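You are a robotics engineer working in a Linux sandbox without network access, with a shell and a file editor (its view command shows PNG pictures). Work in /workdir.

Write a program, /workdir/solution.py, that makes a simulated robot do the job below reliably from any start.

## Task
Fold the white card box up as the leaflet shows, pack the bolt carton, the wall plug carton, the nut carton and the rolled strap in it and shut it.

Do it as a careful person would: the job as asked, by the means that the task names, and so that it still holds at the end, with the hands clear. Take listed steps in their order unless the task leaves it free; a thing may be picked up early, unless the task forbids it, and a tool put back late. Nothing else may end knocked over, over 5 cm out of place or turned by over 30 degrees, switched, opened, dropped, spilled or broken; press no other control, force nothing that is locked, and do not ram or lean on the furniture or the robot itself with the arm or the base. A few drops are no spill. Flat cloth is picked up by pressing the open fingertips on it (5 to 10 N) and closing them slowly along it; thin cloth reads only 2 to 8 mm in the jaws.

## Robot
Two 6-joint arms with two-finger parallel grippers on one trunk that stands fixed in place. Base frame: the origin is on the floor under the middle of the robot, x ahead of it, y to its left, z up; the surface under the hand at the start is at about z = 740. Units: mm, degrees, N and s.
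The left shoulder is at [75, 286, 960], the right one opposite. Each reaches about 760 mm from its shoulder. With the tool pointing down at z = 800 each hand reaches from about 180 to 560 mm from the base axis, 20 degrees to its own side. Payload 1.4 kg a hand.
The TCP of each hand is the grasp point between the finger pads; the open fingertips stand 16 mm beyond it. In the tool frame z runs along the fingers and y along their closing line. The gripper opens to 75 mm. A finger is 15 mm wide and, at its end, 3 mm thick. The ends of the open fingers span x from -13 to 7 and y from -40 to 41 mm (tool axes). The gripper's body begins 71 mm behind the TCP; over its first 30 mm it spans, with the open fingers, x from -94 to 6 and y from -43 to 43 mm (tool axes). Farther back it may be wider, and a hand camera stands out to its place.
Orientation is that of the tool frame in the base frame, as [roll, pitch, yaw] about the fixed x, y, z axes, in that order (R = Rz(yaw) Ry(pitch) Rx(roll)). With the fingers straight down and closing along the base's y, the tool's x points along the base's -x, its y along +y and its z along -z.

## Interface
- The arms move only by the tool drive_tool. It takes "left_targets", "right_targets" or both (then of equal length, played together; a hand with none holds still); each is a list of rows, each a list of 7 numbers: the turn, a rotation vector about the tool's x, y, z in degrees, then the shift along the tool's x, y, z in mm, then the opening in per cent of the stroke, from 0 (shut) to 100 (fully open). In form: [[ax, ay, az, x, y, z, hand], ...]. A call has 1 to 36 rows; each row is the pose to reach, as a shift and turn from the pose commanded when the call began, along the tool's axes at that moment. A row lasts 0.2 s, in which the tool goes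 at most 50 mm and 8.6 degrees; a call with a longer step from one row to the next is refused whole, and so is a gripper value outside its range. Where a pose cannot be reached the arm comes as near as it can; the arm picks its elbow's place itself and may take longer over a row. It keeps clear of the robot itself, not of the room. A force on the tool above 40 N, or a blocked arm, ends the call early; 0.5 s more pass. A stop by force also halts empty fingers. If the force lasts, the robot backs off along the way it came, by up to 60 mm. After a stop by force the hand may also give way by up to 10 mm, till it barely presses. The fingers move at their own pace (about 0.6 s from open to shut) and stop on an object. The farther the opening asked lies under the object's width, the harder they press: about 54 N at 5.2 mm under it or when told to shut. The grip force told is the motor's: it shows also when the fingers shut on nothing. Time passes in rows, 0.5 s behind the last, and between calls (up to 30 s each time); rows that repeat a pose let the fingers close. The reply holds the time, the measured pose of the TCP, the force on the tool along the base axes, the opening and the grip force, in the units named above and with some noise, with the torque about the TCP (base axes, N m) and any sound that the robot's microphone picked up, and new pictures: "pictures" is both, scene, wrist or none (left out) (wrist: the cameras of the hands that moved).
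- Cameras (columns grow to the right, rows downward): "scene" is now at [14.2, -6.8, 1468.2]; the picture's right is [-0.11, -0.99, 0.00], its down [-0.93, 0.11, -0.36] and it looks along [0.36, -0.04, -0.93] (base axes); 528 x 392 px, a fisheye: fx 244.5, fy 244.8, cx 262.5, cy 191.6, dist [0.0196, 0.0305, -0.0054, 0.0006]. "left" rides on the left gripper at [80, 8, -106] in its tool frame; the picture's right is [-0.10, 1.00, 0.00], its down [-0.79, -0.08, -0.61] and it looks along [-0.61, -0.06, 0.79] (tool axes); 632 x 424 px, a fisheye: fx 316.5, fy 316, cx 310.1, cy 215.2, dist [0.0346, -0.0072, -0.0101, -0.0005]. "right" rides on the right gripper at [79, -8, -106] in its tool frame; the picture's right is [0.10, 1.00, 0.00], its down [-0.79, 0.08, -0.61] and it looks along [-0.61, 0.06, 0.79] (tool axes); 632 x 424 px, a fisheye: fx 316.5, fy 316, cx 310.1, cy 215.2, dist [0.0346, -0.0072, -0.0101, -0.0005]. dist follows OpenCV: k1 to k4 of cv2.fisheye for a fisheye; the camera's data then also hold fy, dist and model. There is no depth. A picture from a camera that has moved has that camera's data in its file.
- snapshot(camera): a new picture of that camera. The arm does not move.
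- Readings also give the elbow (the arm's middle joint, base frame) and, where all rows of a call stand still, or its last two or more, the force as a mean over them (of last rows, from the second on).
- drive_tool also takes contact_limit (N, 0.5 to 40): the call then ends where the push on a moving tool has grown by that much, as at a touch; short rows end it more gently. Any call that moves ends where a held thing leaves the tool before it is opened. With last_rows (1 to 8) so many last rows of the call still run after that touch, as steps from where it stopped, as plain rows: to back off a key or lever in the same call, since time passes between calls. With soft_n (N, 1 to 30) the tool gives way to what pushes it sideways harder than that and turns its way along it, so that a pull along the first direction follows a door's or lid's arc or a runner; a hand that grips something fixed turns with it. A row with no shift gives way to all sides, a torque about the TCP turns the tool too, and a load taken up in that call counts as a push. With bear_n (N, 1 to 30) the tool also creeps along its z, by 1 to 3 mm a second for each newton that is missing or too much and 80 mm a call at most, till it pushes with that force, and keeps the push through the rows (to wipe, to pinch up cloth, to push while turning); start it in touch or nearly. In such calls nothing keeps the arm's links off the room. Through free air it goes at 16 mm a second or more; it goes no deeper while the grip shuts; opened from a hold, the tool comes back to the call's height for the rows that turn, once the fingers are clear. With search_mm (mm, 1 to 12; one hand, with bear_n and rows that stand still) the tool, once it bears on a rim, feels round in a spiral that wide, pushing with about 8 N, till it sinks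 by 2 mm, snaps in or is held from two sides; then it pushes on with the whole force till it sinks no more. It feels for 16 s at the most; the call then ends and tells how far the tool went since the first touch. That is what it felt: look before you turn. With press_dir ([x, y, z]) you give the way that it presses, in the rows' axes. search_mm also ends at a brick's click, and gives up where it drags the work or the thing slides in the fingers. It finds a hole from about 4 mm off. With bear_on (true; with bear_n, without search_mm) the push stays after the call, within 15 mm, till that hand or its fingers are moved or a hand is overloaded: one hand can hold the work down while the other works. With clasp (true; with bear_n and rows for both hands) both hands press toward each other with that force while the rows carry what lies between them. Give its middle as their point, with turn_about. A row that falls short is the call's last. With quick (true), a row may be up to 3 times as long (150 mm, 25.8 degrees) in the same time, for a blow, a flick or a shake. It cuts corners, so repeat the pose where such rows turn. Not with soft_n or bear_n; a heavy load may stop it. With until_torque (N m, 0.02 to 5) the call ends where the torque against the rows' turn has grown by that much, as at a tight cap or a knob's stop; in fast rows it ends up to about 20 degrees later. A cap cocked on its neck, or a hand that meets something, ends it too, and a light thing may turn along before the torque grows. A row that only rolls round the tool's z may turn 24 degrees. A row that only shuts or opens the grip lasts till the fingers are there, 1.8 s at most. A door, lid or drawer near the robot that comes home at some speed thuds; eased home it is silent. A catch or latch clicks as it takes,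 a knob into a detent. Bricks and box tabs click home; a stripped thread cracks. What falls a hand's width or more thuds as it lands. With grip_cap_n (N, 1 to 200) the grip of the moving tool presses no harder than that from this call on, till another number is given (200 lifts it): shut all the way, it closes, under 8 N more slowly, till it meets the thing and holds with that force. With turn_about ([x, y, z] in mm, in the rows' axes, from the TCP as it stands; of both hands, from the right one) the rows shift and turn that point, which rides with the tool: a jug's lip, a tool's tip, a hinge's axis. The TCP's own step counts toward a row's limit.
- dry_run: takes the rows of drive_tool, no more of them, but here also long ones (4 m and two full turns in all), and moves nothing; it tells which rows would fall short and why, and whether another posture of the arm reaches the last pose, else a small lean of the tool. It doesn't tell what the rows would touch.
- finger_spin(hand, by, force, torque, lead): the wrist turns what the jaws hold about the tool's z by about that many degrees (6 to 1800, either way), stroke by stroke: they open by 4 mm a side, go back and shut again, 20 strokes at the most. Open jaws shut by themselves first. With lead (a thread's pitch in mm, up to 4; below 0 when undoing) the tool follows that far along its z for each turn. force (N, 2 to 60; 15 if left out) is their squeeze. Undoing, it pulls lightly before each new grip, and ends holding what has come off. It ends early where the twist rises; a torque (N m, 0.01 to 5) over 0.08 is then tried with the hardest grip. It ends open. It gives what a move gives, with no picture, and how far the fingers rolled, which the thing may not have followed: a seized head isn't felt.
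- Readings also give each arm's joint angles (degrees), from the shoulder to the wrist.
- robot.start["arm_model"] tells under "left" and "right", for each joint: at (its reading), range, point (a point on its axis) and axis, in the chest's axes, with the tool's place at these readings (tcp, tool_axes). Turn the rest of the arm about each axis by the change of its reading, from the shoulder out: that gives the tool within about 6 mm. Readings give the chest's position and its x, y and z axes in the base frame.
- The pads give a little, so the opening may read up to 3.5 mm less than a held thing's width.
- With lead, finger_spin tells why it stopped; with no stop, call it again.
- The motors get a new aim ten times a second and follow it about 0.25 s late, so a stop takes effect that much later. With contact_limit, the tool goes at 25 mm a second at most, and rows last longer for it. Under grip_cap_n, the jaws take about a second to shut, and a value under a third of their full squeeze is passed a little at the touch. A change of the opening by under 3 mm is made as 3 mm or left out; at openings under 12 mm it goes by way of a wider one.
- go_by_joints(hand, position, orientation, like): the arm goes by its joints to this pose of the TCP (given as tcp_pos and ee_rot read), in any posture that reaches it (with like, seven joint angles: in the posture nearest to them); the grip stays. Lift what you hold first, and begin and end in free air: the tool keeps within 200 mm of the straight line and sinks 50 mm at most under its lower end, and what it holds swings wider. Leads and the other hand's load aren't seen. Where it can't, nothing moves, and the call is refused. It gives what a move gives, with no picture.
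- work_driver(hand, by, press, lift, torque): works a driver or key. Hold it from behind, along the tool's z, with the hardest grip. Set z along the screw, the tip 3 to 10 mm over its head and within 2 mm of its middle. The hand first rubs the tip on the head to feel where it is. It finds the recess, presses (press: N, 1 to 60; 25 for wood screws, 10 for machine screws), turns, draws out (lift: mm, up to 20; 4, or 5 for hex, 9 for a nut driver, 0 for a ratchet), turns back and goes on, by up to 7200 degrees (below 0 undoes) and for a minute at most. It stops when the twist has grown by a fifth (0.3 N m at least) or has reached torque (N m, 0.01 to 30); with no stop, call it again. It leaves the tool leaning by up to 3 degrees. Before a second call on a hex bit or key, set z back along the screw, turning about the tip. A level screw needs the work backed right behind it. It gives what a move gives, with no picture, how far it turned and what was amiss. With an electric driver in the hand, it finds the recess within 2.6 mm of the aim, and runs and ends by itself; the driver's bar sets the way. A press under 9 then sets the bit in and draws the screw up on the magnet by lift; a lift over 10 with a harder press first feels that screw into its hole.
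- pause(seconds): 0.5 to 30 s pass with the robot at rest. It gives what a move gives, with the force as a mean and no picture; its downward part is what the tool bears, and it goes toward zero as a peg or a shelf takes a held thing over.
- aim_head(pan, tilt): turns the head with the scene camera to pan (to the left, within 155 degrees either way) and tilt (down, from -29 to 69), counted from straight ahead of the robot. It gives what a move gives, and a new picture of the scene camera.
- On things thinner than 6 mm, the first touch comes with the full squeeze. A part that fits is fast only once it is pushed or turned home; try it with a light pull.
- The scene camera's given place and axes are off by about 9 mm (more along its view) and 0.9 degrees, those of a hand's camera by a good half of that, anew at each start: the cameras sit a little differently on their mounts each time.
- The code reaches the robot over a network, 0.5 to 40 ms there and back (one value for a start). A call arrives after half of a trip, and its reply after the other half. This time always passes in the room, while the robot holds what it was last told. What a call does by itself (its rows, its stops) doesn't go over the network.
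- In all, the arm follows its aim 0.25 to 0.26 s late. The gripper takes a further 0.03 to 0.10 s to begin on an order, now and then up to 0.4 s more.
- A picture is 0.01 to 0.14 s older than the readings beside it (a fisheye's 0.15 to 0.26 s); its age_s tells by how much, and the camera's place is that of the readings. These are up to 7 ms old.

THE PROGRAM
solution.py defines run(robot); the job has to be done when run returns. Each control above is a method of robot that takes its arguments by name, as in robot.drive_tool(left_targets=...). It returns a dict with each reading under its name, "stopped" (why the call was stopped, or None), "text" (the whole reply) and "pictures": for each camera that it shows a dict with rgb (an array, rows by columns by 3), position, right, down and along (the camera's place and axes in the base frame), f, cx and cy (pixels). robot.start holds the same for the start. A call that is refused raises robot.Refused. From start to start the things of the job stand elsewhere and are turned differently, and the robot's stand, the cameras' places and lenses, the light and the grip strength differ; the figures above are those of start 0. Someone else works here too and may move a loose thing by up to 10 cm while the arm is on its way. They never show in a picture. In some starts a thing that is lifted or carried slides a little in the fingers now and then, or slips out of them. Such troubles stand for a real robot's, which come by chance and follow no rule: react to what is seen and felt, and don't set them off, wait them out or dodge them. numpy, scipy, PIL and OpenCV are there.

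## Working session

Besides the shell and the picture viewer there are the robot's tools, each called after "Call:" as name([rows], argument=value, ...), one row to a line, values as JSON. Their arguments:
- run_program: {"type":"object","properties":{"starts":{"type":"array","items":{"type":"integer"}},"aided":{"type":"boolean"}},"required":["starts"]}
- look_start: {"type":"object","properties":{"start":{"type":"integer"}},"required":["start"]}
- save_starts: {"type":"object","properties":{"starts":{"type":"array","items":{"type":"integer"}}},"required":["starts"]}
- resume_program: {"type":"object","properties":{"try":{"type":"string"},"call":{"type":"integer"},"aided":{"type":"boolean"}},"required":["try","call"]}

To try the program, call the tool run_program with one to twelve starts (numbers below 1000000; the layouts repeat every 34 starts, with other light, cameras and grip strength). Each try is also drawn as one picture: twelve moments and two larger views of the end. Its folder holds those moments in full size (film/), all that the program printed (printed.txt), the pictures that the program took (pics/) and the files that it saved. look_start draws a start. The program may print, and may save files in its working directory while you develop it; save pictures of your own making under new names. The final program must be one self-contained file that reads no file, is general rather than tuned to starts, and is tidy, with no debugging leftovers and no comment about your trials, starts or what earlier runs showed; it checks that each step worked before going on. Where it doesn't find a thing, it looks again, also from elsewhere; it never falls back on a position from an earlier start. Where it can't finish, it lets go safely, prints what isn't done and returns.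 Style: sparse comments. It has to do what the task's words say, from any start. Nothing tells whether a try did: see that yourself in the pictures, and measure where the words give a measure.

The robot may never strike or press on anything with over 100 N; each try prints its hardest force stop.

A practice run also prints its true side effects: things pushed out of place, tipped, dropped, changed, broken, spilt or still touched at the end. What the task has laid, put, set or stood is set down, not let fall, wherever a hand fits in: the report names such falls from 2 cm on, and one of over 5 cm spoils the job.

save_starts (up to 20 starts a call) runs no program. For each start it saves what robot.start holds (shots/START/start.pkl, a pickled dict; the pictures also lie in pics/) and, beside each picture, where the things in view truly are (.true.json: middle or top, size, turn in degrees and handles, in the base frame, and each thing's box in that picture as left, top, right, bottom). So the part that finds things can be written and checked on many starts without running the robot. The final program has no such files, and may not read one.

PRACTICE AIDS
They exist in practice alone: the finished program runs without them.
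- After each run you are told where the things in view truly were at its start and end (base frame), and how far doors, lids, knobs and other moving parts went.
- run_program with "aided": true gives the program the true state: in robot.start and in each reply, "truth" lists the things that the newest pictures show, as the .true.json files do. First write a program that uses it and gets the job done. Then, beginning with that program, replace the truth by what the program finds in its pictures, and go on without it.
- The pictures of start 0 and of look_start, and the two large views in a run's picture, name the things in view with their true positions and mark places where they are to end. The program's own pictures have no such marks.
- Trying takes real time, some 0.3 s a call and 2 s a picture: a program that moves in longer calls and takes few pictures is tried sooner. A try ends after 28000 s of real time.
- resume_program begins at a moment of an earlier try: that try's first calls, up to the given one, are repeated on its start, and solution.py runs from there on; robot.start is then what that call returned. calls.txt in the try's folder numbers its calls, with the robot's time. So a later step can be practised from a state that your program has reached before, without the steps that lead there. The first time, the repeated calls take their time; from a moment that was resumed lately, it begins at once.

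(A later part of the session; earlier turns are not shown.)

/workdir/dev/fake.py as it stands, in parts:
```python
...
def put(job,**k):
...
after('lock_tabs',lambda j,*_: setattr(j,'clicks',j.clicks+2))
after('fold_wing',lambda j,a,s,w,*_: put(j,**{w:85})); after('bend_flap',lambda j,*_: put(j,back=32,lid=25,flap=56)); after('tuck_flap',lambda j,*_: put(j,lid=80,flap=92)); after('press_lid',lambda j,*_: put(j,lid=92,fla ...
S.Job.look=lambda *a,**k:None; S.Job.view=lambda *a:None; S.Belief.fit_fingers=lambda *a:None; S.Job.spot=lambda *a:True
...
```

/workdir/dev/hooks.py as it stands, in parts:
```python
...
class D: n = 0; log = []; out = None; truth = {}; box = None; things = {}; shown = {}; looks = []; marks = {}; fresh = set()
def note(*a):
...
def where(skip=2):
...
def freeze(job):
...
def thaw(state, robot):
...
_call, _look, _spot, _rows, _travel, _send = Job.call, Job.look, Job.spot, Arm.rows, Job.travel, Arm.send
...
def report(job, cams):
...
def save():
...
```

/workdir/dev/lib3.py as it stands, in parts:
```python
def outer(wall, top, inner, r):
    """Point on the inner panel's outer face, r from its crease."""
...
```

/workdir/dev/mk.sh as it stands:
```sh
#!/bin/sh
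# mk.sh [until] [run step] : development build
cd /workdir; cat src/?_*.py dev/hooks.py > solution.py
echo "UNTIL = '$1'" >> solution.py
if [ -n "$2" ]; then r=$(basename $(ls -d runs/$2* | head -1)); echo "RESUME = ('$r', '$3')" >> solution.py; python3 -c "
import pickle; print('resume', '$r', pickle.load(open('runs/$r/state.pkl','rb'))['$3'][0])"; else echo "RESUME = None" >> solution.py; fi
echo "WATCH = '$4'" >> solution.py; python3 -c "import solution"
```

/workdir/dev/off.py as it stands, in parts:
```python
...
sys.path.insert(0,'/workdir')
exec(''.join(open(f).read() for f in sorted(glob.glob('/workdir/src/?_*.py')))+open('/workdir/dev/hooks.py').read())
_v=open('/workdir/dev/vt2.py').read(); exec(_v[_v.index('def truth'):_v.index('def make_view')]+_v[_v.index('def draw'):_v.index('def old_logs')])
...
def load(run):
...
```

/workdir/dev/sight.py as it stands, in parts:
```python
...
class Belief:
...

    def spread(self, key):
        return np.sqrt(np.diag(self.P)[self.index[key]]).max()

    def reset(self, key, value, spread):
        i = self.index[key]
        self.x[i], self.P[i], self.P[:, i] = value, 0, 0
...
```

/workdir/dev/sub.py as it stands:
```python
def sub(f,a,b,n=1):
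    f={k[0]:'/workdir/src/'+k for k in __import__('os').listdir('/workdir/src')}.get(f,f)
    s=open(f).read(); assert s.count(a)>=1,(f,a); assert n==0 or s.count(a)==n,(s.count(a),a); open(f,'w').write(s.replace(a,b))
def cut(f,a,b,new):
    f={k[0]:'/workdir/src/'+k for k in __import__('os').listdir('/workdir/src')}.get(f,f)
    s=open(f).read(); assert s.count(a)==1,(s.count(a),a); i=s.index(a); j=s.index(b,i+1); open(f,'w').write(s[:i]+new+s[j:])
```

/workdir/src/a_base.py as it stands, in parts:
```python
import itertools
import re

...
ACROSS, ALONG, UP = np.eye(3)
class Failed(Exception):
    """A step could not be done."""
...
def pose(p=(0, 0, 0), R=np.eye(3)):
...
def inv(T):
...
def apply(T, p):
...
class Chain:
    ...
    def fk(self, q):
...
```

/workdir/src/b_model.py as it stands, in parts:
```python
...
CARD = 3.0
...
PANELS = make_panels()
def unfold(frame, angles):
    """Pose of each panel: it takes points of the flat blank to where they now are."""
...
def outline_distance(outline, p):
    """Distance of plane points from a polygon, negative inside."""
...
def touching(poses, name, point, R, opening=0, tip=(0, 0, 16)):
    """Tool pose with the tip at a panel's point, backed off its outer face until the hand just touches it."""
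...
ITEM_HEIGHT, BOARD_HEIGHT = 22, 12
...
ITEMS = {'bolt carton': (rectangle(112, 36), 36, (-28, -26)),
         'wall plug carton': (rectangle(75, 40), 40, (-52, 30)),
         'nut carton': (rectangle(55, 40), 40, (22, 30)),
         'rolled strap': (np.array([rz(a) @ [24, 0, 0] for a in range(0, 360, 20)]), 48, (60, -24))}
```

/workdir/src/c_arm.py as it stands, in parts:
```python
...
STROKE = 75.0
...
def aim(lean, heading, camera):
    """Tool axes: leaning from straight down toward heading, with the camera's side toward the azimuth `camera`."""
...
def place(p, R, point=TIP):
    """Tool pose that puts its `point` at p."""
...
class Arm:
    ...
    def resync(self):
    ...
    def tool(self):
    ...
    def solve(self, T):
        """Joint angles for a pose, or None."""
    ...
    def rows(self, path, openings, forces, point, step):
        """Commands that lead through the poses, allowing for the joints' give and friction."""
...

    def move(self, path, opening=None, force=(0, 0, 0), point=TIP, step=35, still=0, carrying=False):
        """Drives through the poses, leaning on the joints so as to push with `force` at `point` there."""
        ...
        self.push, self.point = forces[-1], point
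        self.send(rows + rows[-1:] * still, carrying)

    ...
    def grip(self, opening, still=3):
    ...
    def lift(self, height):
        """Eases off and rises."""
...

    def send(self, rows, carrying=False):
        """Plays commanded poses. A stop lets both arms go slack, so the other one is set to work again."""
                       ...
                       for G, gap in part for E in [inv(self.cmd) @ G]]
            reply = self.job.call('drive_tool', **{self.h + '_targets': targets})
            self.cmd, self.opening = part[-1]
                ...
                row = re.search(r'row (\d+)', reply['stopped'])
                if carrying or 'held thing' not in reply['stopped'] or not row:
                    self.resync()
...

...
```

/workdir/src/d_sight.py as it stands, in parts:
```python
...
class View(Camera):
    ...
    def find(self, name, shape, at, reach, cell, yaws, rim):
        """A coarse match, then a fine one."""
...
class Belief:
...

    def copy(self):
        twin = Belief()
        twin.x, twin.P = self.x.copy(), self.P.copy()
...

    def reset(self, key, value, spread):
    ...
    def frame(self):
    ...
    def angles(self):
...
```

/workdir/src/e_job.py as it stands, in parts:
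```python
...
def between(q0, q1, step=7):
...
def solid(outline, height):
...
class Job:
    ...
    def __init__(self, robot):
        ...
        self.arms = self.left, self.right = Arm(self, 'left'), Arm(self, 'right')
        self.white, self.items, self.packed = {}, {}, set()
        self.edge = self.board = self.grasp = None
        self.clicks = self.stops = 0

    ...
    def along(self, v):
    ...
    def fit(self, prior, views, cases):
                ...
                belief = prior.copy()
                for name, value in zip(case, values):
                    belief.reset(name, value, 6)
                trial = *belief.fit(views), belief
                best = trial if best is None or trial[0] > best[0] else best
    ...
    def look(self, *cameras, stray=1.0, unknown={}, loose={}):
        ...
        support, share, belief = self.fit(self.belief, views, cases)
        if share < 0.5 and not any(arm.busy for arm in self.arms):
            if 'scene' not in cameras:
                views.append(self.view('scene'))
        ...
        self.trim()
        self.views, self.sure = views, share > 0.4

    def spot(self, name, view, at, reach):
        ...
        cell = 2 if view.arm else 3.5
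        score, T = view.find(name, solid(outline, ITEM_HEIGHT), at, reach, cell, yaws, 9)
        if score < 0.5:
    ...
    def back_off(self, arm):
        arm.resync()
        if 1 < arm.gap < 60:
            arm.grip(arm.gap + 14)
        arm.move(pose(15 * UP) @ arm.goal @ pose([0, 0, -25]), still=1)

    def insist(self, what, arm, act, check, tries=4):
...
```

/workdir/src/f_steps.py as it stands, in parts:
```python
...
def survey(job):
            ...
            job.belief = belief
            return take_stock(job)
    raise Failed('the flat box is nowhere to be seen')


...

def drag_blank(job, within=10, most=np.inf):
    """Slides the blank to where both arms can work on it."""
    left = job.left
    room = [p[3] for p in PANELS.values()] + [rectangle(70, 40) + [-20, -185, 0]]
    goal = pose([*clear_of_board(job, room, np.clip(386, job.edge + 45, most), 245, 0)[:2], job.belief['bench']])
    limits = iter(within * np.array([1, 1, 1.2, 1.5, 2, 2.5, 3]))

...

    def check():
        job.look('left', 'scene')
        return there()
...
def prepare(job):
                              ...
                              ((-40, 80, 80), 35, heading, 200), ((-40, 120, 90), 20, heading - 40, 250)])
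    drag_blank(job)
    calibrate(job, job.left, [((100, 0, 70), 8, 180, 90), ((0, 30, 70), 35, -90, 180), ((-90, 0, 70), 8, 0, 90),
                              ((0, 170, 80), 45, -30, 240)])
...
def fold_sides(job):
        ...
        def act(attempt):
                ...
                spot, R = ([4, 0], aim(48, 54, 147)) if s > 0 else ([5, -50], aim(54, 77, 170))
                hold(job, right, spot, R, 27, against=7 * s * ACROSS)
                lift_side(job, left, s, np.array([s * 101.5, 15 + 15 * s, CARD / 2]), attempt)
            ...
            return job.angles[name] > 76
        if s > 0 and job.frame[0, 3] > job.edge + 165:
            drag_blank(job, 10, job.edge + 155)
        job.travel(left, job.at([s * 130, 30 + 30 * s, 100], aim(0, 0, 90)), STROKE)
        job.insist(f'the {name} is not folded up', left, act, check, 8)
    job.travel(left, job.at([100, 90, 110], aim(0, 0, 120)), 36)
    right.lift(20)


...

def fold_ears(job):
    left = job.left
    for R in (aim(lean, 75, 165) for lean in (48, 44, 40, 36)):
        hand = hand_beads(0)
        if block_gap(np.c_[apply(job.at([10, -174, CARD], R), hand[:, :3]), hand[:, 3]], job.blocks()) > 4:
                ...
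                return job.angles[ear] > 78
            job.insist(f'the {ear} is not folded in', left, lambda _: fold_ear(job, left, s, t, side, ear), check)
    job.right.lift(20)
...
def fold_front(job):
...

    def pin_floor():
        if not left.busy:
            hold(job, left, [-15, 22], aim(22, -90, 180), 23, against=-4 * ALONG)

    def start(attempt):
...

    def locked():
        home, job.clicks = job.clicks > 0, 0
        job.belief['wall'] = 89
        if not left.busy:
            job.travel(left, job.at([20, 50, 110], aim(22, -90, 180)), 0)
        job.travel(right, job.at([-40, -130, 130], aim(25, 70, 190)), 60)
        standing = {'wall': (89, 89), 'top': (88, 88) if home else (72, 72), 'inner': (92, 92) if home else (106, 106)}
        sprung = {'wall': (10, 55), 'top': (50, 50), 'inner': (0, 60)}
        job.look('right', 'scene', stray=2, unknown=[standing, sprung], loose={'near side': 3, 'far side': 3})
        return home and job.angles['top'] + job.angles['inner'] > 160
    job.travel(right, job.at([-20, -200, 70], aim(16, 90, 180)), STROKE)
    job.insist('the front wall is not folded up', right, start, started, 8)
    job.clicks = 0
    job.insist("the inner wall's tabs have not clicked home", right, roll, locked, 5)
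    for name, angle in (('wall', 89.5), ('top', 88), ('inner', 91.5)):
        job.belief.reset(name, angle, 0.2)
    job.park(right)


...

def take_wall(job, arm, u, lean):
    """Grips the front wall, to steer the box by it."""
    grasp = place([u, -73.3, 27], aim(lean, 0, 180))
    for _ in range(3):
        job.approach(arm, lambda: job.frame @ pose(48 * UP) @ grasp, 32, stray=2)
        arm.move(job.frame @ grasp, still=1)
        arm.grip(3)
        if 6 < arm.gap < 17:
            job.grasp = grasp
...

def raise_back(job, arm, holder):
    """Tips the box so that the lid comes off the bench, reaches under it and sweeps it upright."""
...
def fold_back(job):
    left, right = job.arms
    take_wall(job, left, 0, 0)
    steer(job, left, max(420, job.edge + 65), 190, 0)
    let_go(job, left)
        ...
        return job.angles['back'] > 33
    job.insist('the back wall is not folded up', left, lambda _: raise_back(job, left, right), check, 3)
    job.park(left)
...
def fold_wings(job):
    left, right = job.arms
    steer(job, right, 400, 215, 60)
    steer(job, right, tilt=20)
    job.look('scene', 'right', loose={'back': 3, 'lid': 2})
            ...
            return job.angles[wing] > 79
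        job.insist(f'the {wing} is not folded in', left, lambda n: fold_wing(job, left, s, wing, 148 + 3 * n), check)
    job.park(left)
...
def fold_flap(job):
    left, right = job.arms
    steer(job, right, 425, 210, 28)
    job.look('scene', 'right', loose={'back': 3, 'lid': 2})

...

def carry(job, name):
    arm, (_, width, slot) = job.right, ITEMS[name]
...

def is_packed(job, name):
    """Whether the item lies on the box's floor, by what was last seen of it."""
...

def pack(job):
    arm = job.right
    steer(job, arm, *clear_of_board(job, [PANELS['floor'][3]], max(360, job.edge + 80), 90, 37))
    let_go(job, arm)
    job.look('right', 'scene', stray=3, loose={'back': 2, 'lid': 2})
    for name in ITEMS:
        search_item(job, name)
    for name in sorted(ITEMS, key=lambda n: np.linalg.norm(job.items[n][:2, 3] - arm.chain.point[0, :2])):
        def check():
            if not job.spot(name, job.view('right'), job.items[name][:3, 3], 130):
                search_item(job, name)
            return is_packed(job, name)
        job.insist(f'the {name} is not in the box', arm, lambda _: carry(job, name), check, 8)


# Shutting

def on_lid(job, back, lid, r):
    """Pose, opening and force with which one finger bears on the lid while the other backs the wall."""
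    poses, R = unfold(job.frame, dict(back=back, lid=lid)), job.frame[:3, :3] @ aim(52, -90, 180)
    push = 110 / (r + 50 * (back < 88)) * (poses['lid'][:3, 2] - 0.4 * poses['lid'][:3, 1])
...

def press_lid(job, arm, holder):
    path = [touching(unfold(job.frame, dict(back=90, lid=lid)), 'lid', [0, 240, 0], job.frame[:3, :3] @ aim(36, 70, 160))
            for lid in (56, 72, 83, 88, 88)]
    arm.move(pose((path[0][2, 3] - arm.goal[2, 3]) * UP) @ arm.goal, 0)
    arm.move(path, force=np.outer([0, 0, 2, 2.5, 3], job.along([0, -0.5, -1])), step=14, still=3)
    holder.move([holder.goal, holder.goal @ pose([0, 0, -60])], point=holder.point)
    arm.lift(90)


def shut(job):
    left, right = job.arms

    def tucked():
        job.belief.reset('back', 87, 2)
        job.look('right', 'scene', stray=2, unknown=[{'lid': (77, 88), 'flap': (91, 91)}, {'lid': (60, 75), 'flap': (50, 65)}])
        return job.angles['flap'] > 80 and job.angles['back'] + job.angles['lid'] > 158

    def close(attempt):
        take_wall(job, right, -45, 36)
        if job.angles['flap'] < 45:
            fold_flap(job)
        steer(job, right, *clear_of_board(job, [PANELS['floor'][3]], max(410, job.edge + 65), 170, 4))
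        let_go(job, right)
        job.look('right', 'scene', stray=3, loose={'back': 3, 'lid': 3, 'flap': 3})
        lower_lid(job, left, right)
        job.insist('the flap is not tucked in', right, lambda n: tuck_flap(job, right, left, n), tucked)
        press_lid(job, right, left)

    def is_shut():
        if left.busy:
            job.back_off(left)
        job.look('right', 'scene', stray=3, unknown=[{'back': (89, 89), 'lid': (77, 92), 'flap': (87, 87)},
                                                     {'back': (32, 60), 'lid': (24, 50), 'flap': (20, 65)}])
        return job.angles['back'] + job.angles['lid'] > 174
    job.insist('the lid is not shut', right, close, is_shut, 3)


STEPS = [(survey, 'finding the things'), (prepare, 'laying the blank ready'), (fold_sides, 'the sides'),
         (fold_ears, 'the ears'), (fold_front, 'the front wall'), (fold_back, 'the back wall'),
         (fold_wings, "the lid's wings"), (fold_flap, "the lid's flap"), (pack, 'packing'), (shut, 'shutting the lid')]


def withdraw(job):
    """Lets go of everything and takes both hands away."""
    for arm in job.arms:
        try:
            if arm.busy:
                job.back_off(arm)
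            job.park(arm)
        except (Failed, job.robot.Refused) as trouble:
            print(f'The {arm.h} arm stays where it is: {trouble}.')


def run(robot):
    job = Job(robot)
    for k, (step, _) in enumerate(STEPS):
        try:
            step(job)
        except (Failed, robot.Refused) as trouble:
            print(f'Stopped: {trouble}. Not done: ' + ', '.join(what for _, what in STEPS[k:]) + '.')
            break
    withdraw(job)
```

```bash
cd /workdir; cp -r src /tmp/src_078; cat > /tmp/e4.py <<'EOF'
exec(open('/workdir/dev/sub.py').read())
# arm: options
sub('c', "step=35, still=0, carrying=False):", "step=35, still=0, **limits):")
sub('c', "self.send(rows + rows[-1:] * still, carrying)", "self.send(rows + rows[-1:] * still, **limits)")
sub('c', "def send(self, rows, carrying=False):", "def send(self, rows, **limits):")
sub('c', "**{self.h + '_targets': targets})", "**{self.h + '_targets': targets}, **limits)")
sub('c', "if carrying or 'held thing'", "if self.job.carried or 'held thing'")
# job
sub('e', "self.edge = self.board = self.grasp = None", "self.edge = self.board = self.grasp = self.carried = None")
sub('e', '''                for name, value in zip(case, values):
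                    belief.reset(name, value, 6)
''', '''                for (name, (a, b)), value in zip(case.items(), values):
                    belief.reset(name, value, 6 if b > a else 2)
''')
sub('e', '''        if share < 0.5 and not any(arm.busy for arm in self.arms):
''', '''        was, leeway = self.belief['box'][:2], 25 + 3 * self.belief.spread('box')[0]
        if share < 0.5 and (self.carried or not any(arm.busy for arm in self.arms)):
''')
sub('e', '''        self.views, self.sure = views, share > 0.4
''', '''        if np.linalg.norm(self.belief['box'][:2] - was) > leeway:
            raise Failed('the box has been moved')
''')
sub('d', '''    def copy(self):
        twin''', '''    def spread(self, key):
        return np.sqrt(self.P.diagonal()[self.index[key]])

    def copy(self):
        twin''')
sub('e', '''        arm.resync()
        if 1 < arm.gap < 60:
            arm.grip(arm.gap + 14)
        arm.move(pose(15 * UP) @ arm.goal @ pose([0, 0, -25]), still=1)
''', '''        arm.aimed, self.carried = arm.joints, None
        arm.move(arm.goal, arm.gap + 14 if 1 < arm.gap < 60 else None, point=arm.point, still=3)
        arm.move(pose(15 * UP) @ arm.goal @ pose([0, 0, -25]), still=1)
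''')
# steps
sub('f', '''    take_stock(job)
    drag_blank(job, 14)
''', '''    take_stock(job)
''')
sub('f', "hold(job, right, spot, R, 27, against=7 * s * ACROSS)", "hold(job, right, spot, R, 25, against=6 * s * ACROSS)")
sub('f', '''        if s > 0 and job.frame[0, 3] > job.edge + 165:
            drag_blank(job, 10, job.edge + 155)
        job.travel(left, job.at([s * 130, 30 + 30 * s, 100], aim(0, 0, 90)), STROKE)
        job.insist(f'the {name} is not folded up', left, act, check, 8)
    job.travel(left, job.at([100, 90, 110], aim(0, 0, 120)), 36)
    right.lift(20)
''', '''        if job.angles[name] <= 76:
            drag_blank(job, 12 if s > 0 and job.edge < 230 else 16, s < 0)
            job.travel(left, job.at([s * 130, 30 + 30 * s, 100], aim(0, 0, 90)), STROKE)
            job.insist(f'the {name} is not folded up', left, act, check, 8)
    job.travel(left, job.at([100, 90, 110], aim(0, 0, 120)), 36)
    right.lift(20)
''')
sub('f', '''def drag_blank(job, within=10, most=np.inf):
    """Slides the blank to where both arms can work on it."""
''', '''def drag_blank(job, within, near_work=False):
    """Slides the blank to where both arms can work on it, clear of the leaflet or, for work on its near side, of the robot."""
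''')
sub('f', '''    goal = pose([*clear_of_board(job, room, np.clip(386, job.edge + 45, most), 245, 0)[:2], job.belief['bench']])
''', '''    x = np.clip(386, job.edge + 45, None if near_work else job.edge + 155)
    goal = pose([*clear_of_board(job, room, x, 245, 0)[:2], job.belief['bench']])
''')
sub('f', "    drag_blank(job)\n", "    drag_blank(job, 10, True)\n")
sub('f', '''def fold_ears(job):
    left = job.left
''', '''def fold_ears(job):
    left = job.left
    drag_blank(job, 30)
''')
sub('f', '''            job.insist(f'the {ear} is not folded in', left,''', '''            if job.angles[ear] <= 78:
                job.insist(f'the {ear} is not folded in', left,''')
sub('f', '''            pin_floor()
            roll_front(job, right)
''', '''            pin_floor()
            job.clicks = 0
            roll_front(job, right)
''')
cut('f', "    def locked():", "    for name, angle in (('wall', 89.5), ('top', 88)", '''    def locked():
        job.belief['wall'] = 89
        if not left.busy:
            job.travel(left, job.at([20, 50, 110], aim(22, -90, 180)), 0)
        job.travel(right, job.at([-40, -130, 130], aim(25, 70, 190)), 60)
        standing = {'wall': (89, 89), 'top': (87, 88) if job.clicks else (71, 73), 'inner': (92, 93) if job.clicks else (105, 107)}
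        sprung = {'wall': (10, 55), 'top': (49, 51), 'inner': (0, 60)}
        job.look('right', 'scene', stray=2, unknown=[standing, sprung], loose={'near side': 3, 'far side': 3})
        job.clicks *= job.angles['top'] + job.angles['inner'] > 160
        return job.clicks > 0
    drag_blank(job, 30)
    if job.angles['top'] <= 35:
        job.travel(right, job.at([-20, -200, 70], aim(16, 90, 180)), STROKE)
        job.insist('the front wall is not folded up', right, start, started, 8)
        job.clicks = 0
    if not job.clicks:
        job.insist("the inner wall's tabs have not clicked home", right, roll, locked, 5)
''')
sub('f', '''        arm.move(job.frame @ grasp, still=1)
        arm.grip(3)
''', '''        arm.move(job.frame @ grasp, still=1, contact_limit=20)
        arm.grip(3)
''')
sub('f', '''def raise_back(job, arm, holder):''', '''def hand_over(job):
    """The left hand brings the box to where the right one can take it."""
    take_wall(job, job.left, 0, 0)
    steer(job, job.left, max(420, job.edge + 65), 190, 0)
    let_go(job, job.left)
    job.look('left', stray=3)
    job.travel(job.left, pose([330, 430, 900], aim(30, -40, 220)), 0)


def seize(job, u=-45, lean=36):
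    """Sees to it that the right hand holds the box by its front wall."""
    if not job.right.busy:
        if ease(job.right, [pose(h * UP) @ job.frame @ wall_grasp(u, lean) for h in (48, 0)]) < 6:
            hand_over(job)
        take_wall(job, job.right, u, lean)


def raise_back(job, arm, holder):''')
sub('f', '''def take_wall(job, arm, u, lean):
    """Grips the front wall, to steer the box by it."""
    grasp = place([u, -73.3, 27], aim(lean, 0, 180))
''', '''def wall_grasp(u, lean):
    return place([u, -73.3, 27], aim(lean, 0, 180))


def take_wall(job, arm, u, lean):
    """Grips the front wall, to steer the box by it."""
    grasp = wall_grasp(u, lean)
''')
cut('f', '''    take_wall(job, left, 0, 0)
''', "\n    def check():", '''    hand_over(job)
    seize(job, -55, 40)
''')
sub('f', '''    job.insist('the back wall is not folded up', left,''', '''    if job.angles['back'] <= 33:
        job.insist('the back wall is not folded up', left,''')
sub('f', '''    steer(job, right, 400, 215, 60)
''', '''    seize(job, -55, 40)
    steer(job, right, 400, 215, 60)
''')
sub('f', '''        job.insist(f'the {wing} is not folded in', left,''', '''        if job.angles[wing] <= 79:
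            job.insist(f'the {wing} is not folded in', left,''')
sub('f', '''    steer(job, right, 425, 210, 28)
''', '''    seize(job, -55, 40)
    steer(job, right, 425, 210, 28)
''')
cut('f', "def carry(job, name):", "def is_packed", '''def ferry(job, name, grasp, T):
    """Carries the held item to above a pose, low over the bench and just high enough over the box's walls."""
    arm, outline = job.right, ITEMS[name][0]
    rim = np.linspace(outline, np.roll(outline, 1, 0), 5).reshape(-1, 3)
    path = [arm.goal] + [arm.chain.fk(q)[0] for q in between(arm.aimed, arm.solve(pose(70 * UP) @ T), 2)]
    for G in path:
        apart = outline_distance(PANELS['floor'][3], apply(inv(job.frame) @ G @ inv(grasp), rim)[:, :2]).min()
        G[2, 3] = job.belief['bench'] + grasp[2, 3] + np.interp(apart, [35, 70], [76, 49])
    arm.move(path[0], step=15)
    job.items[name] = path[len(path) // 2] @ inv(grasp)
    arm.move(path, still=2)
    job.items[name] = arm.goal @ inv(grasp)


def set_down(job, name, grasp, T):
    arm = job.right
    arm.move([pose((arm.goal[2, 3] - T[2, 3] - 8) * UP) @ T, T], step=15, still=2, force=[0 * UP, -UP])
    job.items[name], job.carried = T @ inv(grasp), None
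    arm.grip(arm.gap + 11)
    arm.lift(85)


def carry(job, name):
    arm, (_, width, slot) = job.right, ITEMS[name]

    def in_box():
        return job.frame @ pose([*slot, CARD]) @ grasp
    for lean in range(8, 46, 4):
        grasp = place([3, 0, 8], aim(lean, 0, 180))
        if ease(arm, [pose(80 * UP) @ in_box(), in_box()]) > 10:
            break
    else:
        raise Failed('the box is out of reach')
    if grasp_options(job, name, grasp)[0] < 6:
        return pull(job, name)
    hover(job, name, lambda: pose(55 * UP) @ grasp_options(job, name, grasp)[1], min(STROKE, width + 34))
    source = grasp_options(job, name, grasp)[1]
    arm.move([pose(30 * UP) @ source, source], step=15, still=2, contact_limit=15)
    arm.grip(ITEM_HEIGHT - 7, 4)
    if min(abs(arm.gap - width), abs(arm.gap - ITEM_HEIGHT - 1)) > 5:
        arm.grip(STROKE)
        return arm.lift(70)
    job.carried = name
    ferry(job, name, grasp, in_box())
    try:
        job.look('right', stray=2)
    except Failed:
        ferry(job, name, grasp, source)
        set_down(job, name, grasp, source)
        raise
    set_down(job, name, grasp, in_box())


''')
cut('f', "def pack(job):", "# Shutting", '''def pack(job):
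    arm = job.right
    seize(job)
    steer(job, arm, *clear_of_board(job, [PANELS['floor'][3]], max(360, job.edge + 80), 90, 37))
    let_go(job, arm)
    job.look('right', 'scene', stray=3, loose={'back': 2, 'lid': 2})
    for name in job.unpacked:
        search_item(job, name)
    for name in sorted(job.unpacked, key=lambda n: np.linalg.norm(job.items[n][:2, 3] - arm.chain.point[0, :2])):
        def check():
            if not job.spot(name, job.view('right'), job.items[name][:3, 3], 130):
                search_item(job, name)
            return is_packed(job, name)
        if not is_packed(job, name):
            job.insist(f'the {name} is not in the box', arm, lambda _: carry(job, name), check, 8)
        job.unpacked.remove(name)
        del job.items[name]


''')
sub('e', "self.white, self.items, self.packed = {}, {}, set()", "self.white, self.items, self.unpacked = {}, {}, list(ITEMS)")
cut('f', "def press_lid(job, arm, holder):", "STEPS = ", '''def press_lid(job, arm, holder):
    path = [touching(unfold(job.frame, dict(back=90, lid=lid)), 'lid', [0, 240, 0], job.frame[:3, :3] @ aim(36, 70, 160))
            for lid in (56, 72, 83, 88, 88)]
    if holder.busy:
        arm.move(pose((path[0][2, 3] - arm.goal[2, 3]) * UP) @ arm.goal, 0)
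    else:
        job.park(holder)
        job.travel(arm, path[0], 0)
    arm.move(path, force=np.outer([0, 0, 2, 2.5, 3], job.along([0, -0.5, -1])), step=14, still=3)
    if holder.busy:
        holder.move([holder.goal, holder.goal @ pose([0, 0, -60])], point=holder.point)
    arm.lift(90)


def shut(job):
    left, right = job.arms

    def is_tucked():
        return job.angles['flap'] > 80 and job.angles['back'] + job.angles['lid'] > 158

    def check_flap():
        job.belief.reset('back', 87, 2)
        job.look('right', 'scene', stray=2, unknown=[{'lid': (77, 88), 'flap': (90, 92)}, {'lid': (60, 75), 'flap': (50, 65)}])
        return is_tucked()

    def close(attempt):
        if not is_tucked():
            if job.angles['flap'] < 45:
                fold_flap(job)
            seize(job)
            steer(job, right, *clear_of_board(job, [PANELS['floor'][3]], max(410, job.edge + 65), 170, 4))
            let_go(job, right)
            job.look('right', 'scene', stray=3, loose={'back': 3, 'lid': 3, 'flap': 3})
            lower_lid(job, left, right)
            job.insist('the flap is not tucked in', right, lambda n: tuck_flap(job, right, left, n), check_flap)
        press_lid(job, right, left)

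    def is_shut():
        """Seen from behind, a lid that is ajar stands out against the bench."""
        if left.busy:
            job.back_off(left)
        job.park(right)
        job.travel(left, job.at([0, 70, 150], aim(10, -90, 130)), STROKE)
        job.look('left', stray=3, unknown=[{'back': (88, 88), 'lid': (77, 92), 'flap': (87, 87)},
                                           {'back': (32, 60), 'lid': (24, 50), 'flap': (20, 65)}])
        return job.angles['back'] + job.angles['lid'] > 175
    job.insist('the lid is not shut', right, close, is_shut, 3)


''')
i=open('/workdir/src/f_steps.py').read(); i=i[:i.index('def withdraw')]
open('/workdir/src/f_steps.py','w').write(i+'''def withdraw(job):
    """Lets go of everything and takes both hands away."""
    for arm in job.arms:
        try:
            if arm is job.right and arm.busy and job.belief['tilt'] > 5:
                steer(job, arm)
            if arm.busy:
                job.back_off(arm)
            job.park(arm)
        except (Failed, job.robot.Refused) as trouble:
            print(f'The {arm.h} arm stays where it is: {trouble}.')
    job.belief.reset('tilt', 0, 0.05)


def run(robot):
    """Each step picks up where things stand, so after a setback it is simply begun again."""
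    job, steps, setbacks = Job(robot), list(STEPS), 0
    while steps:
        try:
            steps[0][0](job)
            del steps[0]
        except (Failed, robot.Refused) as trouble:
            withdraw(job)
            setbacks += 1
            if setbacks > 4:
                print(f'Stopped: {trouble}. Not done: ' + ', '.join(what for _, what in steps) + '.')
                return
    withdraw(job)
''')
EOF
python3 /tmp/e4.py; grep -n "\.views\|\.sure\|carrying\|\.packed" src/*.py dev/*.py | cut -c1-200; cat dev/hooks.py
```

```text
dev/arm.py:109:    def send(self, rows, carrying=False, **options):
dev/arm.py:131:                if carrying or 'held thing' not in reply['stopped'] or not row:
dev/hooks.py:47:    report(job, ''.join(v.name[0] for v in job.views))
dev/hooks.py:49:    b = job.belief; q = b.judge(job.views); est = np.r_[b['box'], b['tilt']]; bits = []
dev/lib5.py:38:    a.move(pose(55 * UP) @ T, step=15, still=3, carrying=True); print('   weight', b.now.get('right_mean force'), b.now['right_grasp_force'])
dev/lib5.py:40:    if not a.move([blend(a.goal, pose(75 * UP) @ P, t) for t in np.linspace(0.1, 1, 10)], still=1, carrying=True):


# ---- development hooks
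import pickle, os, copy, time, traceback, sys
np.set_printoptions(suppress=True, linewidth=220, precision=1)
SHORT = {'left side': 'near side', 'right side': 'far side', 'left front ear': 'near front ear', 'right front ear': 'far front ear', 'left back ear': 'near back ear', 'right back ear': 'far back ear', 'front wall': 'wall', 'wall top': 'top', 'inner wall': 'inner', 'back wall': 'back', 'lid': 'lid', 'lid flap': 'flap', 'left lid wing': 'near wing', 'right lid wing': 'far wing'}
def abbr(k): return k if ' ' not in k else ''.join(w[0] for w in k.split())
WATCH = ''
class D: n = 0; log = []; out = None; truth = {}; box = None; things = {}; shown = {}; looks = []; marks = {}; fresh = set()
def note(*a):
    D.out.write(f'[{D.n}] ' + ' '.join(str(x) for x in a) + '\n'); D.out.flush()
def where(skip=2):
    f, names = sys._getframe(skip), []
    while f and f.f_code.co_name not in ('run', 'dev_run'):
        if f.f_code.co_name not in ('<lambda>', 'insist', 'look', 'call', 'send', 'move', 'play', 'act') and not f.f_code.co_name.startswith('dev_'): names.append(f.f_code.co_name)
        f = f.f_back
    return '<'.join(names[:3])
def freeze(job):
    s = {k: v for k, v in job.__dict__.items() if k not in ('robot', 'arms', 'left', 'right', 'views', 'belief', 'now')}
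    s['now'] = {k: v for k, v in job.now.items() if k not in ('pictures', 'truth')}
    return copy.deepcopy((s, job.belief.x, job.belief.P, [{k: v for k, v in a.__dict__.items() if k not in ('job', 'chain')} for a in job.arms], D.truth, D.box, D.things))
def thaw(state, robot):
    s, x, P, arms, D.truth, D.box, D.things = copy.deepcopy(state)
    class R: start = s['now']
    job = Job(R); job.robot = robot; job.__dict__.update(s); job.belief.x, job.belief.P = x, P
    for a, d in zip(job.arms, arms): a.__dict__.update(d)
    return job
_call, _look, _spot, _rows, _travel, _send = Job.call, Job.look, Job.spot, Arm.rows, Job.travel, Arm.send
def dev_call(job, control, **k):
    r = _call(job, control, **k); D.n += 1
    for t in r.get('truth', []) if r.get('pictures') else []:
        if 'now' in t: D.truth[SHORT.get(t['name'][15:], t['name'])] = t['now']; D.fresh.add(SHORT.get(t['name'][15:]))
        elif t['name'] == 'white card box':
            G = pose(t['centre'], rz(t['yaw']) @ rx(t['tilt'])) @ pose([0, 0, -1.5]) @ inv(turn(PIVOT, ACROSS, t['tilt'])); D.box = np.array([*G[:2, 3], t['yaw'], t['tilt']])
        else: D.things[t['name']] = t
    for l in r['text'].split('\n'):
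        if 'out of reach' in l or l.startswith(('heard', 'stopped')): note('  !!', where(), l[:150])
    if r.get('stopped') == 'stopped by force': note('  !!', where(), 'late stop', r.get('stops so far'))
    D.log.append(dict(n=D.n, name=control, at=where(), now={k: v for k, v in r.items() if k not in ('text',)}, cmd={a.h: a.cmd for a in job.arms}, want={a.h: a.goal for a in job.arms}, tool={a.h: a.tool for a in job.arms}, push={a.h: a.push for a in job.arms}, frame=job.frame, opening={a.h: a.opening for a in job.arms}))
    if WATCH and control == 'drive_tool' and where().split('<')[0] == WATCH.split(':')[0]:
        for c in WATCH.split(':')[1:]: dev_call(job, 'snapshot', camera=c)
    return r
def dev_look(job, *cams, **k):
    state, n0 = freeze(job), D.n; D.fresh = set(); t = time.time()
    _look(job, *cams, **k)
    D.looks.append(dict(n0=n0, n=D.n, state=state, cams=cams, args=k, after=freeze(job), at=where()))
    report(job, ''.join(v.name[0] for v in job.views))
def report(job, cams):
    b = job.belief; q = b.judge(job.views); est = np.r_[b['box'], b['tilt']]; bits = []
    for name in NAMES[1:]:
        tr = D.truth.get(name) if name in D.fresh else None
        if abs(b[name] - D.shown.get(name, 0)) > 2.5 or tr is not None and abs(tr - b[name]) > 4:
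            bits.append(f'{abbr(name)}={b[name]:.0f}' + (f'({tr:.0f})' + '*' * int(abs(tr - b[name]) > 6) if tr is not None else '')); D.shown[name] = b[name]
    note(where(3), cams, 'q %.0f %.2f' % q, est.round().astype(int), 'err', (est - D.box) if D.box is not None else '', *bits)
def dev_spot(job, name, view, at, reach):
    ok = _spot(job, name, view, at, reach); t = D.things.get(name); T = job.items.get(name)
    note(where(), 'spot', name, view.name, ok and T[:3, 3].round(), ok and t and ('err', T[:3, 3] + 11 * UP - t['centre'], round((yaw_of(T) - t['yaw'] + 90) % 180 - 90), 'tilt', t.get('tilt')))
    return ok
def dev_rows(arm, *a):
    rows = _rows(arm, *a); worst = np.full(5, 999.); other = arm.other.beads(); q = arm.readings; blocks = arm.job.blocks(); held = [b for n, b in zip([0] * (len(blocks) - len(arm.job.items)) + list(arm.job.items), blocks) if not n or not any(k in where() for k in ('carry', 'pull', 'shut', 'close'))]
    for G, gap in rows[::2] + rows[-1:]:
        q, _ = arm.chain.ik(G, q); balls = arm_beads(arm.chain, q + arm.zero, gap)
        worst = np.minimum(worst, [q[2], bead_gap(balls, other), min((q - arm.chain.lo).min(), (arm.chain.hi - q).min()), plate_gap(balls), block_gap(balls, held)])
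    if (worst < [30, 15, 1, 4, 3]).any(): note('  LOW elbow/gap/limit/plate/block', where(), arm.h, worst, q)
    return rows
Job.call, Job.look, Job.spot, Arm.rows = dev_call, dev_look, dev_spot, dev_rows
def save():
    pickle.dump(D.marks, open('state.pkl', 'wb')); pickle.dump((D.log, D.looks), open('log.pkl', 'wb'))
def run(robot):
    D.out = open('notes.txt', 'w'); first = 0; D.n, D.log, D.looks, D.truth, D.box, D.things, D.shown, D.marks = 0, [], [], {}, None, {}, {}, {}
    names = [s.__name__ for s, _ in STEPS]
    if RESUME:
        D.marks = pickle.load(open(f'/workdir/runs/{RESUME[0]}/state.pkl', 'rb')); first = names.index(RESUME[1])
        D.n, state = D.marks[RESUME[1]]; job = thaw(state, robot); D.marks = {k: v for k, v in D.marks.items() if k in names[:first]}
    else: job = Job(robot)
    for step, _ in STEPS[first:]:
        D.marks[step.__name__] = D.n, freeze(job); note('==', step.__name__, 'clock', job.now['clock'])
        if step.__name__ == UNTIL: break
        try: step(job)
        except Exception as e:
            note('FAILED', repr(e), '' if isinstance(e, Failed) else traceback.format_exc()); print('FAILED in', step.__name__, repr(e)); break
    else: print('all steps done'); note('DONE')
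    save()
    if not UNTIL: withdraw(job)
```

```bash
cd /workdir; cat > /tmp/e5.py <<'EOF'
exec(open('/workdir/dev/sub.py').read())
cut('f', "def set_down(job, name, grasp, T):", "def carry(job, name):", '''def lower(arm, T):
    """Lowers the held item until it rests on something."""
    with contextlib.suppress(Stopped):
        arm.move([pose((arm.goal[2, 3] - T[2, 3] - 8) * UP) @ T, T], step=15, still=2, force=[0 * UP, -UP], contact_limit=12)


''')
cut('f', '''    try:
        job.look('right', stray=2)
''', "def is_packed", '''    try:
        job.look('right', stray=2)
        lower(arm, in_box())
    finally:
        if arm.busy and arm.tool[2, 3] > in_box()[2, 3] + 12:
            ferry(job, name, grasp, source)
            lower(arm, source)
        job.items[name], job.carried = arm.tool @ inv(grasp), None
        arm.grip(arm.gap + 11)
        arm.lift(85)


''')
sub('a', "import itertools\n", "import contextlib\nimport itertools\n")
sub('e', "score, T = view.find(name, solid(outline, ITEM_HEIGHT), at, reach, cell, yaws, 9)", "at = [*at[:2], min(at[2], bench + BOARD_HEIGHT)]\n        score, T = view.find(name, solid(outline, ITEM_HEIGHT), at, reach, cell, yaws, 9)")
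H='/workdir/dev/hooks.py'
sub(H, '''    _look(job, *cams, **k)
    D.looks.append(dict(n0=n0, n=D.n, state=state, cams=cams, args=k, after=freeze(job), at=where()))
    report(job, ''.join(v.name[0] for v in job.views))
''', '''    job.views = []
    try: _look(job, *cams, **k)
    finally:
        D.looks.append(dict(n0=n0, n=D.n, state=state, cams=cams, args=k, after=freeze(job), at=where()))
        report(job, ''.join(v.name[0] for v in job.views))
_view = Job.view
def dev_view(job, c):
    v = _view(job, c); job.views = getattr(job, 'views', [])[-3:] + [v]; return v
Job.view = dev_view
''')
s=open(H).read(); s=s[:s.index('def run(robot):')]+'''real_run, real_job = run, Job
class Until(Exception): pass
def run(robot):
    global Job, STEPS
    D.out = open('notes.txt', 'w'); first = 0; D.n, D.log, D.looks, D.truth, D.box, D.things, D.shown, D.marks = 0, [], [], {}, None, {}, {}, {}
    all_steps = STEPS; names = [s.__name__ for s, _ in STEPS]
    if RESUME:
        D.marks = pickle.load(open(f'/workdir/runs/{RESUME[0]}/state.pkl', 'rb')); first = names.index(RESUME[1])
        D.n, state = D.marks[RESUME[1]]; job = thaw(state, robot); D.marks = {k: v for k, v in D.marks.items() if k in names[:first]}
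        Job = lambda robot: job
    def wrap(step):
        def dev_run(job):
            D.marks.setdefault(step.__name__, (D.n, freeze(job))); note('==', step.__name__, 'clock', job.now['clock'])
            if step.__name__ == UNTIL: raise Until
            try: step(job)
            except Exception as e:
                note('FAILED', repr(e), '' if isinstance(e, Failed) else traceback.format_exc()); print('FAILED in', step.__name__, repr(e)); raise
            if step.__name__ == 'shut': print('all steps done'); note('DONE')
        return dev_run
    STEPS = [(wrap(s), w) for s, w in all_steps[first:]]
    try: real_run(robot)
    except Until: pass
    except Exception: note('FAILED', traceback.format_exc()); print('CRASH')
    finally: Job, STEPS = real_job, all_steps
    save()
'''
open(H,'w').write(s)
sub('/workdir/dev/fake.py', "put(j,lid=80,flap=92))", "put(j,lid=80,flap=92))")
EOF
python3 /tmp/e5.py; sh dev/mk.sh; TRUE=1 python3 dev/fake.py 1 10 27 9
```

```text
layout 1 310.0: all steps done
   carry<pack right block=0
   grip<carry<pack right block=1
layout 10 210.0: all steps done
   travel<approach<catch left block=-1
   catch<lift_side<fold_sides left block=-0
   bend_side<fold_sides left block=-1
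   roll<fold_front right plate=-3
   travel<locked<fold_front right plate=-2
   carry<pack right block=2
   grip<carry<pack right block=2
layout 27 360.0: all steps done
   carry<pack right block=1
   grip<carry<pack right block=1
layout 9 260.0: all steps done
   fold_ear<fold_ears left gap=12
   carry<pack right block=-0
   grip<carry<pack right block=-0
```

```bash
cd /workdir; grep -n -A14 "started<fold_front r q 32" runs/077_start10/notes.txt | cut -c1-190; python3 dev/lg.py 077_start10 193 222 lr wall,top,inner | cut -c1-200
```

```text
64:[190] started<fold_front r q 32 0.66 [370 253   2   0] err [-2.4  6.  -0.1 -0. ] wall=8(8) top=50(50)
65-[192] approach<hold<pin_floor l q 48 0.81 [369 251   2   0] err [-2.6  3.8 -0.3 -0. ]
66-[204] approach<lock_tabs<roll l q 19 0.67 [370 249   2   0] err [-2.1  4.4  0.6 -0. ] wall=90(90) top=74(70) inner=105(109) ns=87(88) fs=88(88)
67-[223] locked<fold_front rs q 72 0.64 [366 250   2   0] err [-4.7  6.4  0.2 -0. ] top=76(70) inner=111(108)
68-[225] approach<take_wall<roll r q 34 0.55 [367 250   2   0] err [-3.7  6.3 -0.  -0. ] top=74(70) inner=113(108)
69-[229] approach<lock_tabs<roll l q 20 0.62 [369 250   2   0] err [-2.9  5.8 -0.2 -0. ] top=74(69) inner=105(111)*
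70-[235]   !! grip<lock_tabs<roll heard: click, click
71-[239]   LOW elbow/gap/limit/plate/block roll<fold_front right [ 61.   31.9  43.2  -0.9 150.3] [ 68.8  53.7  61.   44.8 129.2  59.2]
72-[244] locked<fold_front rs q 69 0.69 [368 250   2   0] err [-4.9  6.3  0.2 -0.1] wall=87(90) top=87(89) inner=92(90)
73-[245] == fold_back clock 515.9
74-[247] approach<take_wall<fold_back l q 39 0.70 [369 249   2   0] err [-3.6  5.5  0.3 -0.1]
75-[253] fold_back l q 29 0.69 [421 194   1   0] err [-2.7  2.9  0.7 -0. ]
76-[256] approach<take_wall<fold_back r q 47 0.66 [422 195   0   0] err [-1.7  4.5  0.5  0. ]
77-[269] check<fold_back slr q 48 0.64 [423 194   0   0] err [-4.7  4.4 -0.3 -0.3] back=37(39) lid=3(0)
78-[270] == fold_wings clock 572.6
193 drive hold<pin_floor<roll l: at[-22 22 3] err[-7 -1 -0] F[1 8 31] gap 0.0 r: at[-16 -207 36] err[-2 -1 -0] F[1 1 -2] gap 0.0
194 drive travel<roll_front<roll l: at[-23 22 2] err[-7 -0 -1] F[3 8 30] gap 0.0 r: at[-15 -165 12] err[-0 4 -0] F[-2 -1 2] gap 0.0
195 drive roll_front<roll<fold_front l: at[-23 21 3] err[-7 -1 -0] F[2 7 29] gap 0.0 r: at[-15 -138 -0] err[-0 2 -0] F[-2 -1 1] gap 0.0
196 drive roll_front<roll<fold_front l: at[-22 21 3] err[-7 -1 -0] F[1 7 31] gap 0.0 r: at[-12 -60 31] err[-0 4 10] F[-2 -1 6] gap 33.7
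197 drive roll_front<roll<fold_front l: at[-22 21 3] err[-7 -1 -0] F[2 7 29] gap 0.0 r: at[-11 -64 24] err[1 1 3] F[-4 -6 5] gap 24.0
198 drive roll_front<roll<fold_front l: at[-22 21 3] err[-7 -1 -0] F[2 7 29] gap 0.0 r: at[-11 -68 25] err[0 4 1] F[-0 3 -0] gap 15.4
199 drive roll_front<roll<fold_front l: at[-23 21 3] err[-7 -1 -0] F[2 7 29] gap 0.0 r: at[-12 -67 26] err[-0 5 -1] F[0 -1 -4] gap 14.7
200 drive roll_front<roll<fold_front l: at[-23 19 3] err[-8 -3 0] F[1 6 28] gap 0.0 r: at[-14 -70 27] err[-2 3 -3] F[-1 -1 -9] gap 10.1
201 drive roll_front<roll<fold_front l: at[-23 19 3] err[-8 -3 -0] F[1 6 28] gap 0.0 r: at[-12 -73 25] err[-1 0 4] F[-3 -0 14] gap 9.7
202 drive lift<lock_tabs<roll l: at[-13 22 24] err[2 0 1] F[0 -1 -1] gap 0.0 r: at[-12 -73 24] err[-0 -0 3] F[-6 -4 15] gap 9.5
203 drive travel<approach<lock_tabs l: at[67 -73 77] err[-1 -0 -2] F[2 -0 0] gap 0.0 r: at[-11 -73 24] err[-0 -0 3] F[-6 -1 14] gap 9.2
204 snaps view<approach<lock_tabs left inner=109 wall=90 top=70
205 drive lock_tabs<roll<fold_front l: at[64 -71 57] err[-4 1 0] F[-1 -0 17] gap 0.0 r: at[-11 -71 25] err[0 1 4] F[-5 -2 14] gap 9.2
206 drive lock_tabs<roll<fold_front l: at[64 -71 57] err[-4 1 0] F[-0 -0 16] gap 0.0 r: at[-11 -71 25] err[0 1 4] F[-4 -2 13] gap 9.2
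207 drive grip<lock_tabs<roll l: at[65 -70 58] err[-3 2 1] F[2 -1 17] gap 0.0 r: at[-12 -70 27] err[-0 1 6] F[-1 -0 0] gap 15.8
208 drive grip<lock_tabs<roll l: at[65 -70 58] err[-3 2 1] F[2 -1 16] gap 0.0 r: at[-12 -69 28] err[-1 2 6] F[-1 -1 0] gap 9.5
209 drive lock_tabs<roll<fold_front l: at[65 -69 58] err[-3 3 1] F[0 -0 22] gap 0.0 r: at[-12 -69 28] err[-1 2 6] F[-0 1 0] gap 9.5
210 drive grip<lock_tabs<roll l: at[64 -69 58] err[-3 3 1] F[1 -1 23] gap 0.0 r: at[-12 -71 27] err[-0 1 6] F[0 1 -0] gap 16.3
211 drive grip<lock_tabs<roll l: at[64 -69 58] err[-3 3 1] F[1 -1 23] gap 0.0 r: at[-12 -70 27] err[-0 1 6] F[-0 0 0] gap 9.2
212 drive lock_tabs<roll<fold_front l: at[62 -69 58] err[-5 3 1] F[3 -2 30] gap 0.0 r: at[-12 -70 27] err[-0 1 6] F[1 1 0] gap 9.2
213 drive grip<lock_tabs<roll l: at[62 -69 58] err[-6 3 1] F[3 -2 28] gap 0.0 r: at[-12 -70 27] err[-1 1 6] F[1 1 0] gap 16.3
214 drive grip<lock_tabs<roll l: at[62 -68 58] err[-5 4 1] F[3 -2 28] gap 0.0 r: at[-12 -70 27] err[-0 2 6] F[0 0 0] gap 9.2
215 drive grip<lock_tabs<roll l: at[62 -68 58] err[-5 4 1] F[2 -1 29] gap 0.0 r: at[-12 -70 27] err[-1 1 6] F[0 2 1] gap 30.4
216 drive lock_tabs<roll<fold_front l: at[62 -68 58] err[-6 4 1] F[1 -1 28] gap 0.0 r: at[-12 -70 27] err[-1 1 6] F[1 2 -1] gap 30.4
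217 drive lift<lock_tabs<roll l: at[68 -75 108] err[0 -2 1] F[0 0 -1] gap 0.0 r: at[-12 -70 27] err[-1 1 6] F[1 1 1] gap 30.4
218 drive grip<roll<fold_front l: at[68 -75 109] err[-0 -2 2] F[0 -1 -1] gap 0.0 r: at[-12 -70 27] err[-1 1 6] F[1 1 -1] gap 30.4
219 drive roll<fold_front l: at[68 -75 109] err[-0 -2 2] F[-0 -0 -2] gap 0.0 r: at[-32 -70 79] err[-0 2 1] F[0 1 -0] gap 30.4
220 drive travel<locked<fold_front l: at[18 50 110] err[-2 0 -0] F[2 1 0] gap 0.0 r: at[-32 -70 80] err[-0 2 2] F[1 0 -1] gap 30.4
221 drive travel<locked<fold_front l: at[19 50 110] err[-1 0 -0] F[2 1 -1] gap 0.0 r: at[-38 -129 130] err[2 1 0] F[0 1 0] gap 60.3
222 snaps view<locked<fold_front right top=70 wall=90 inner=108
```

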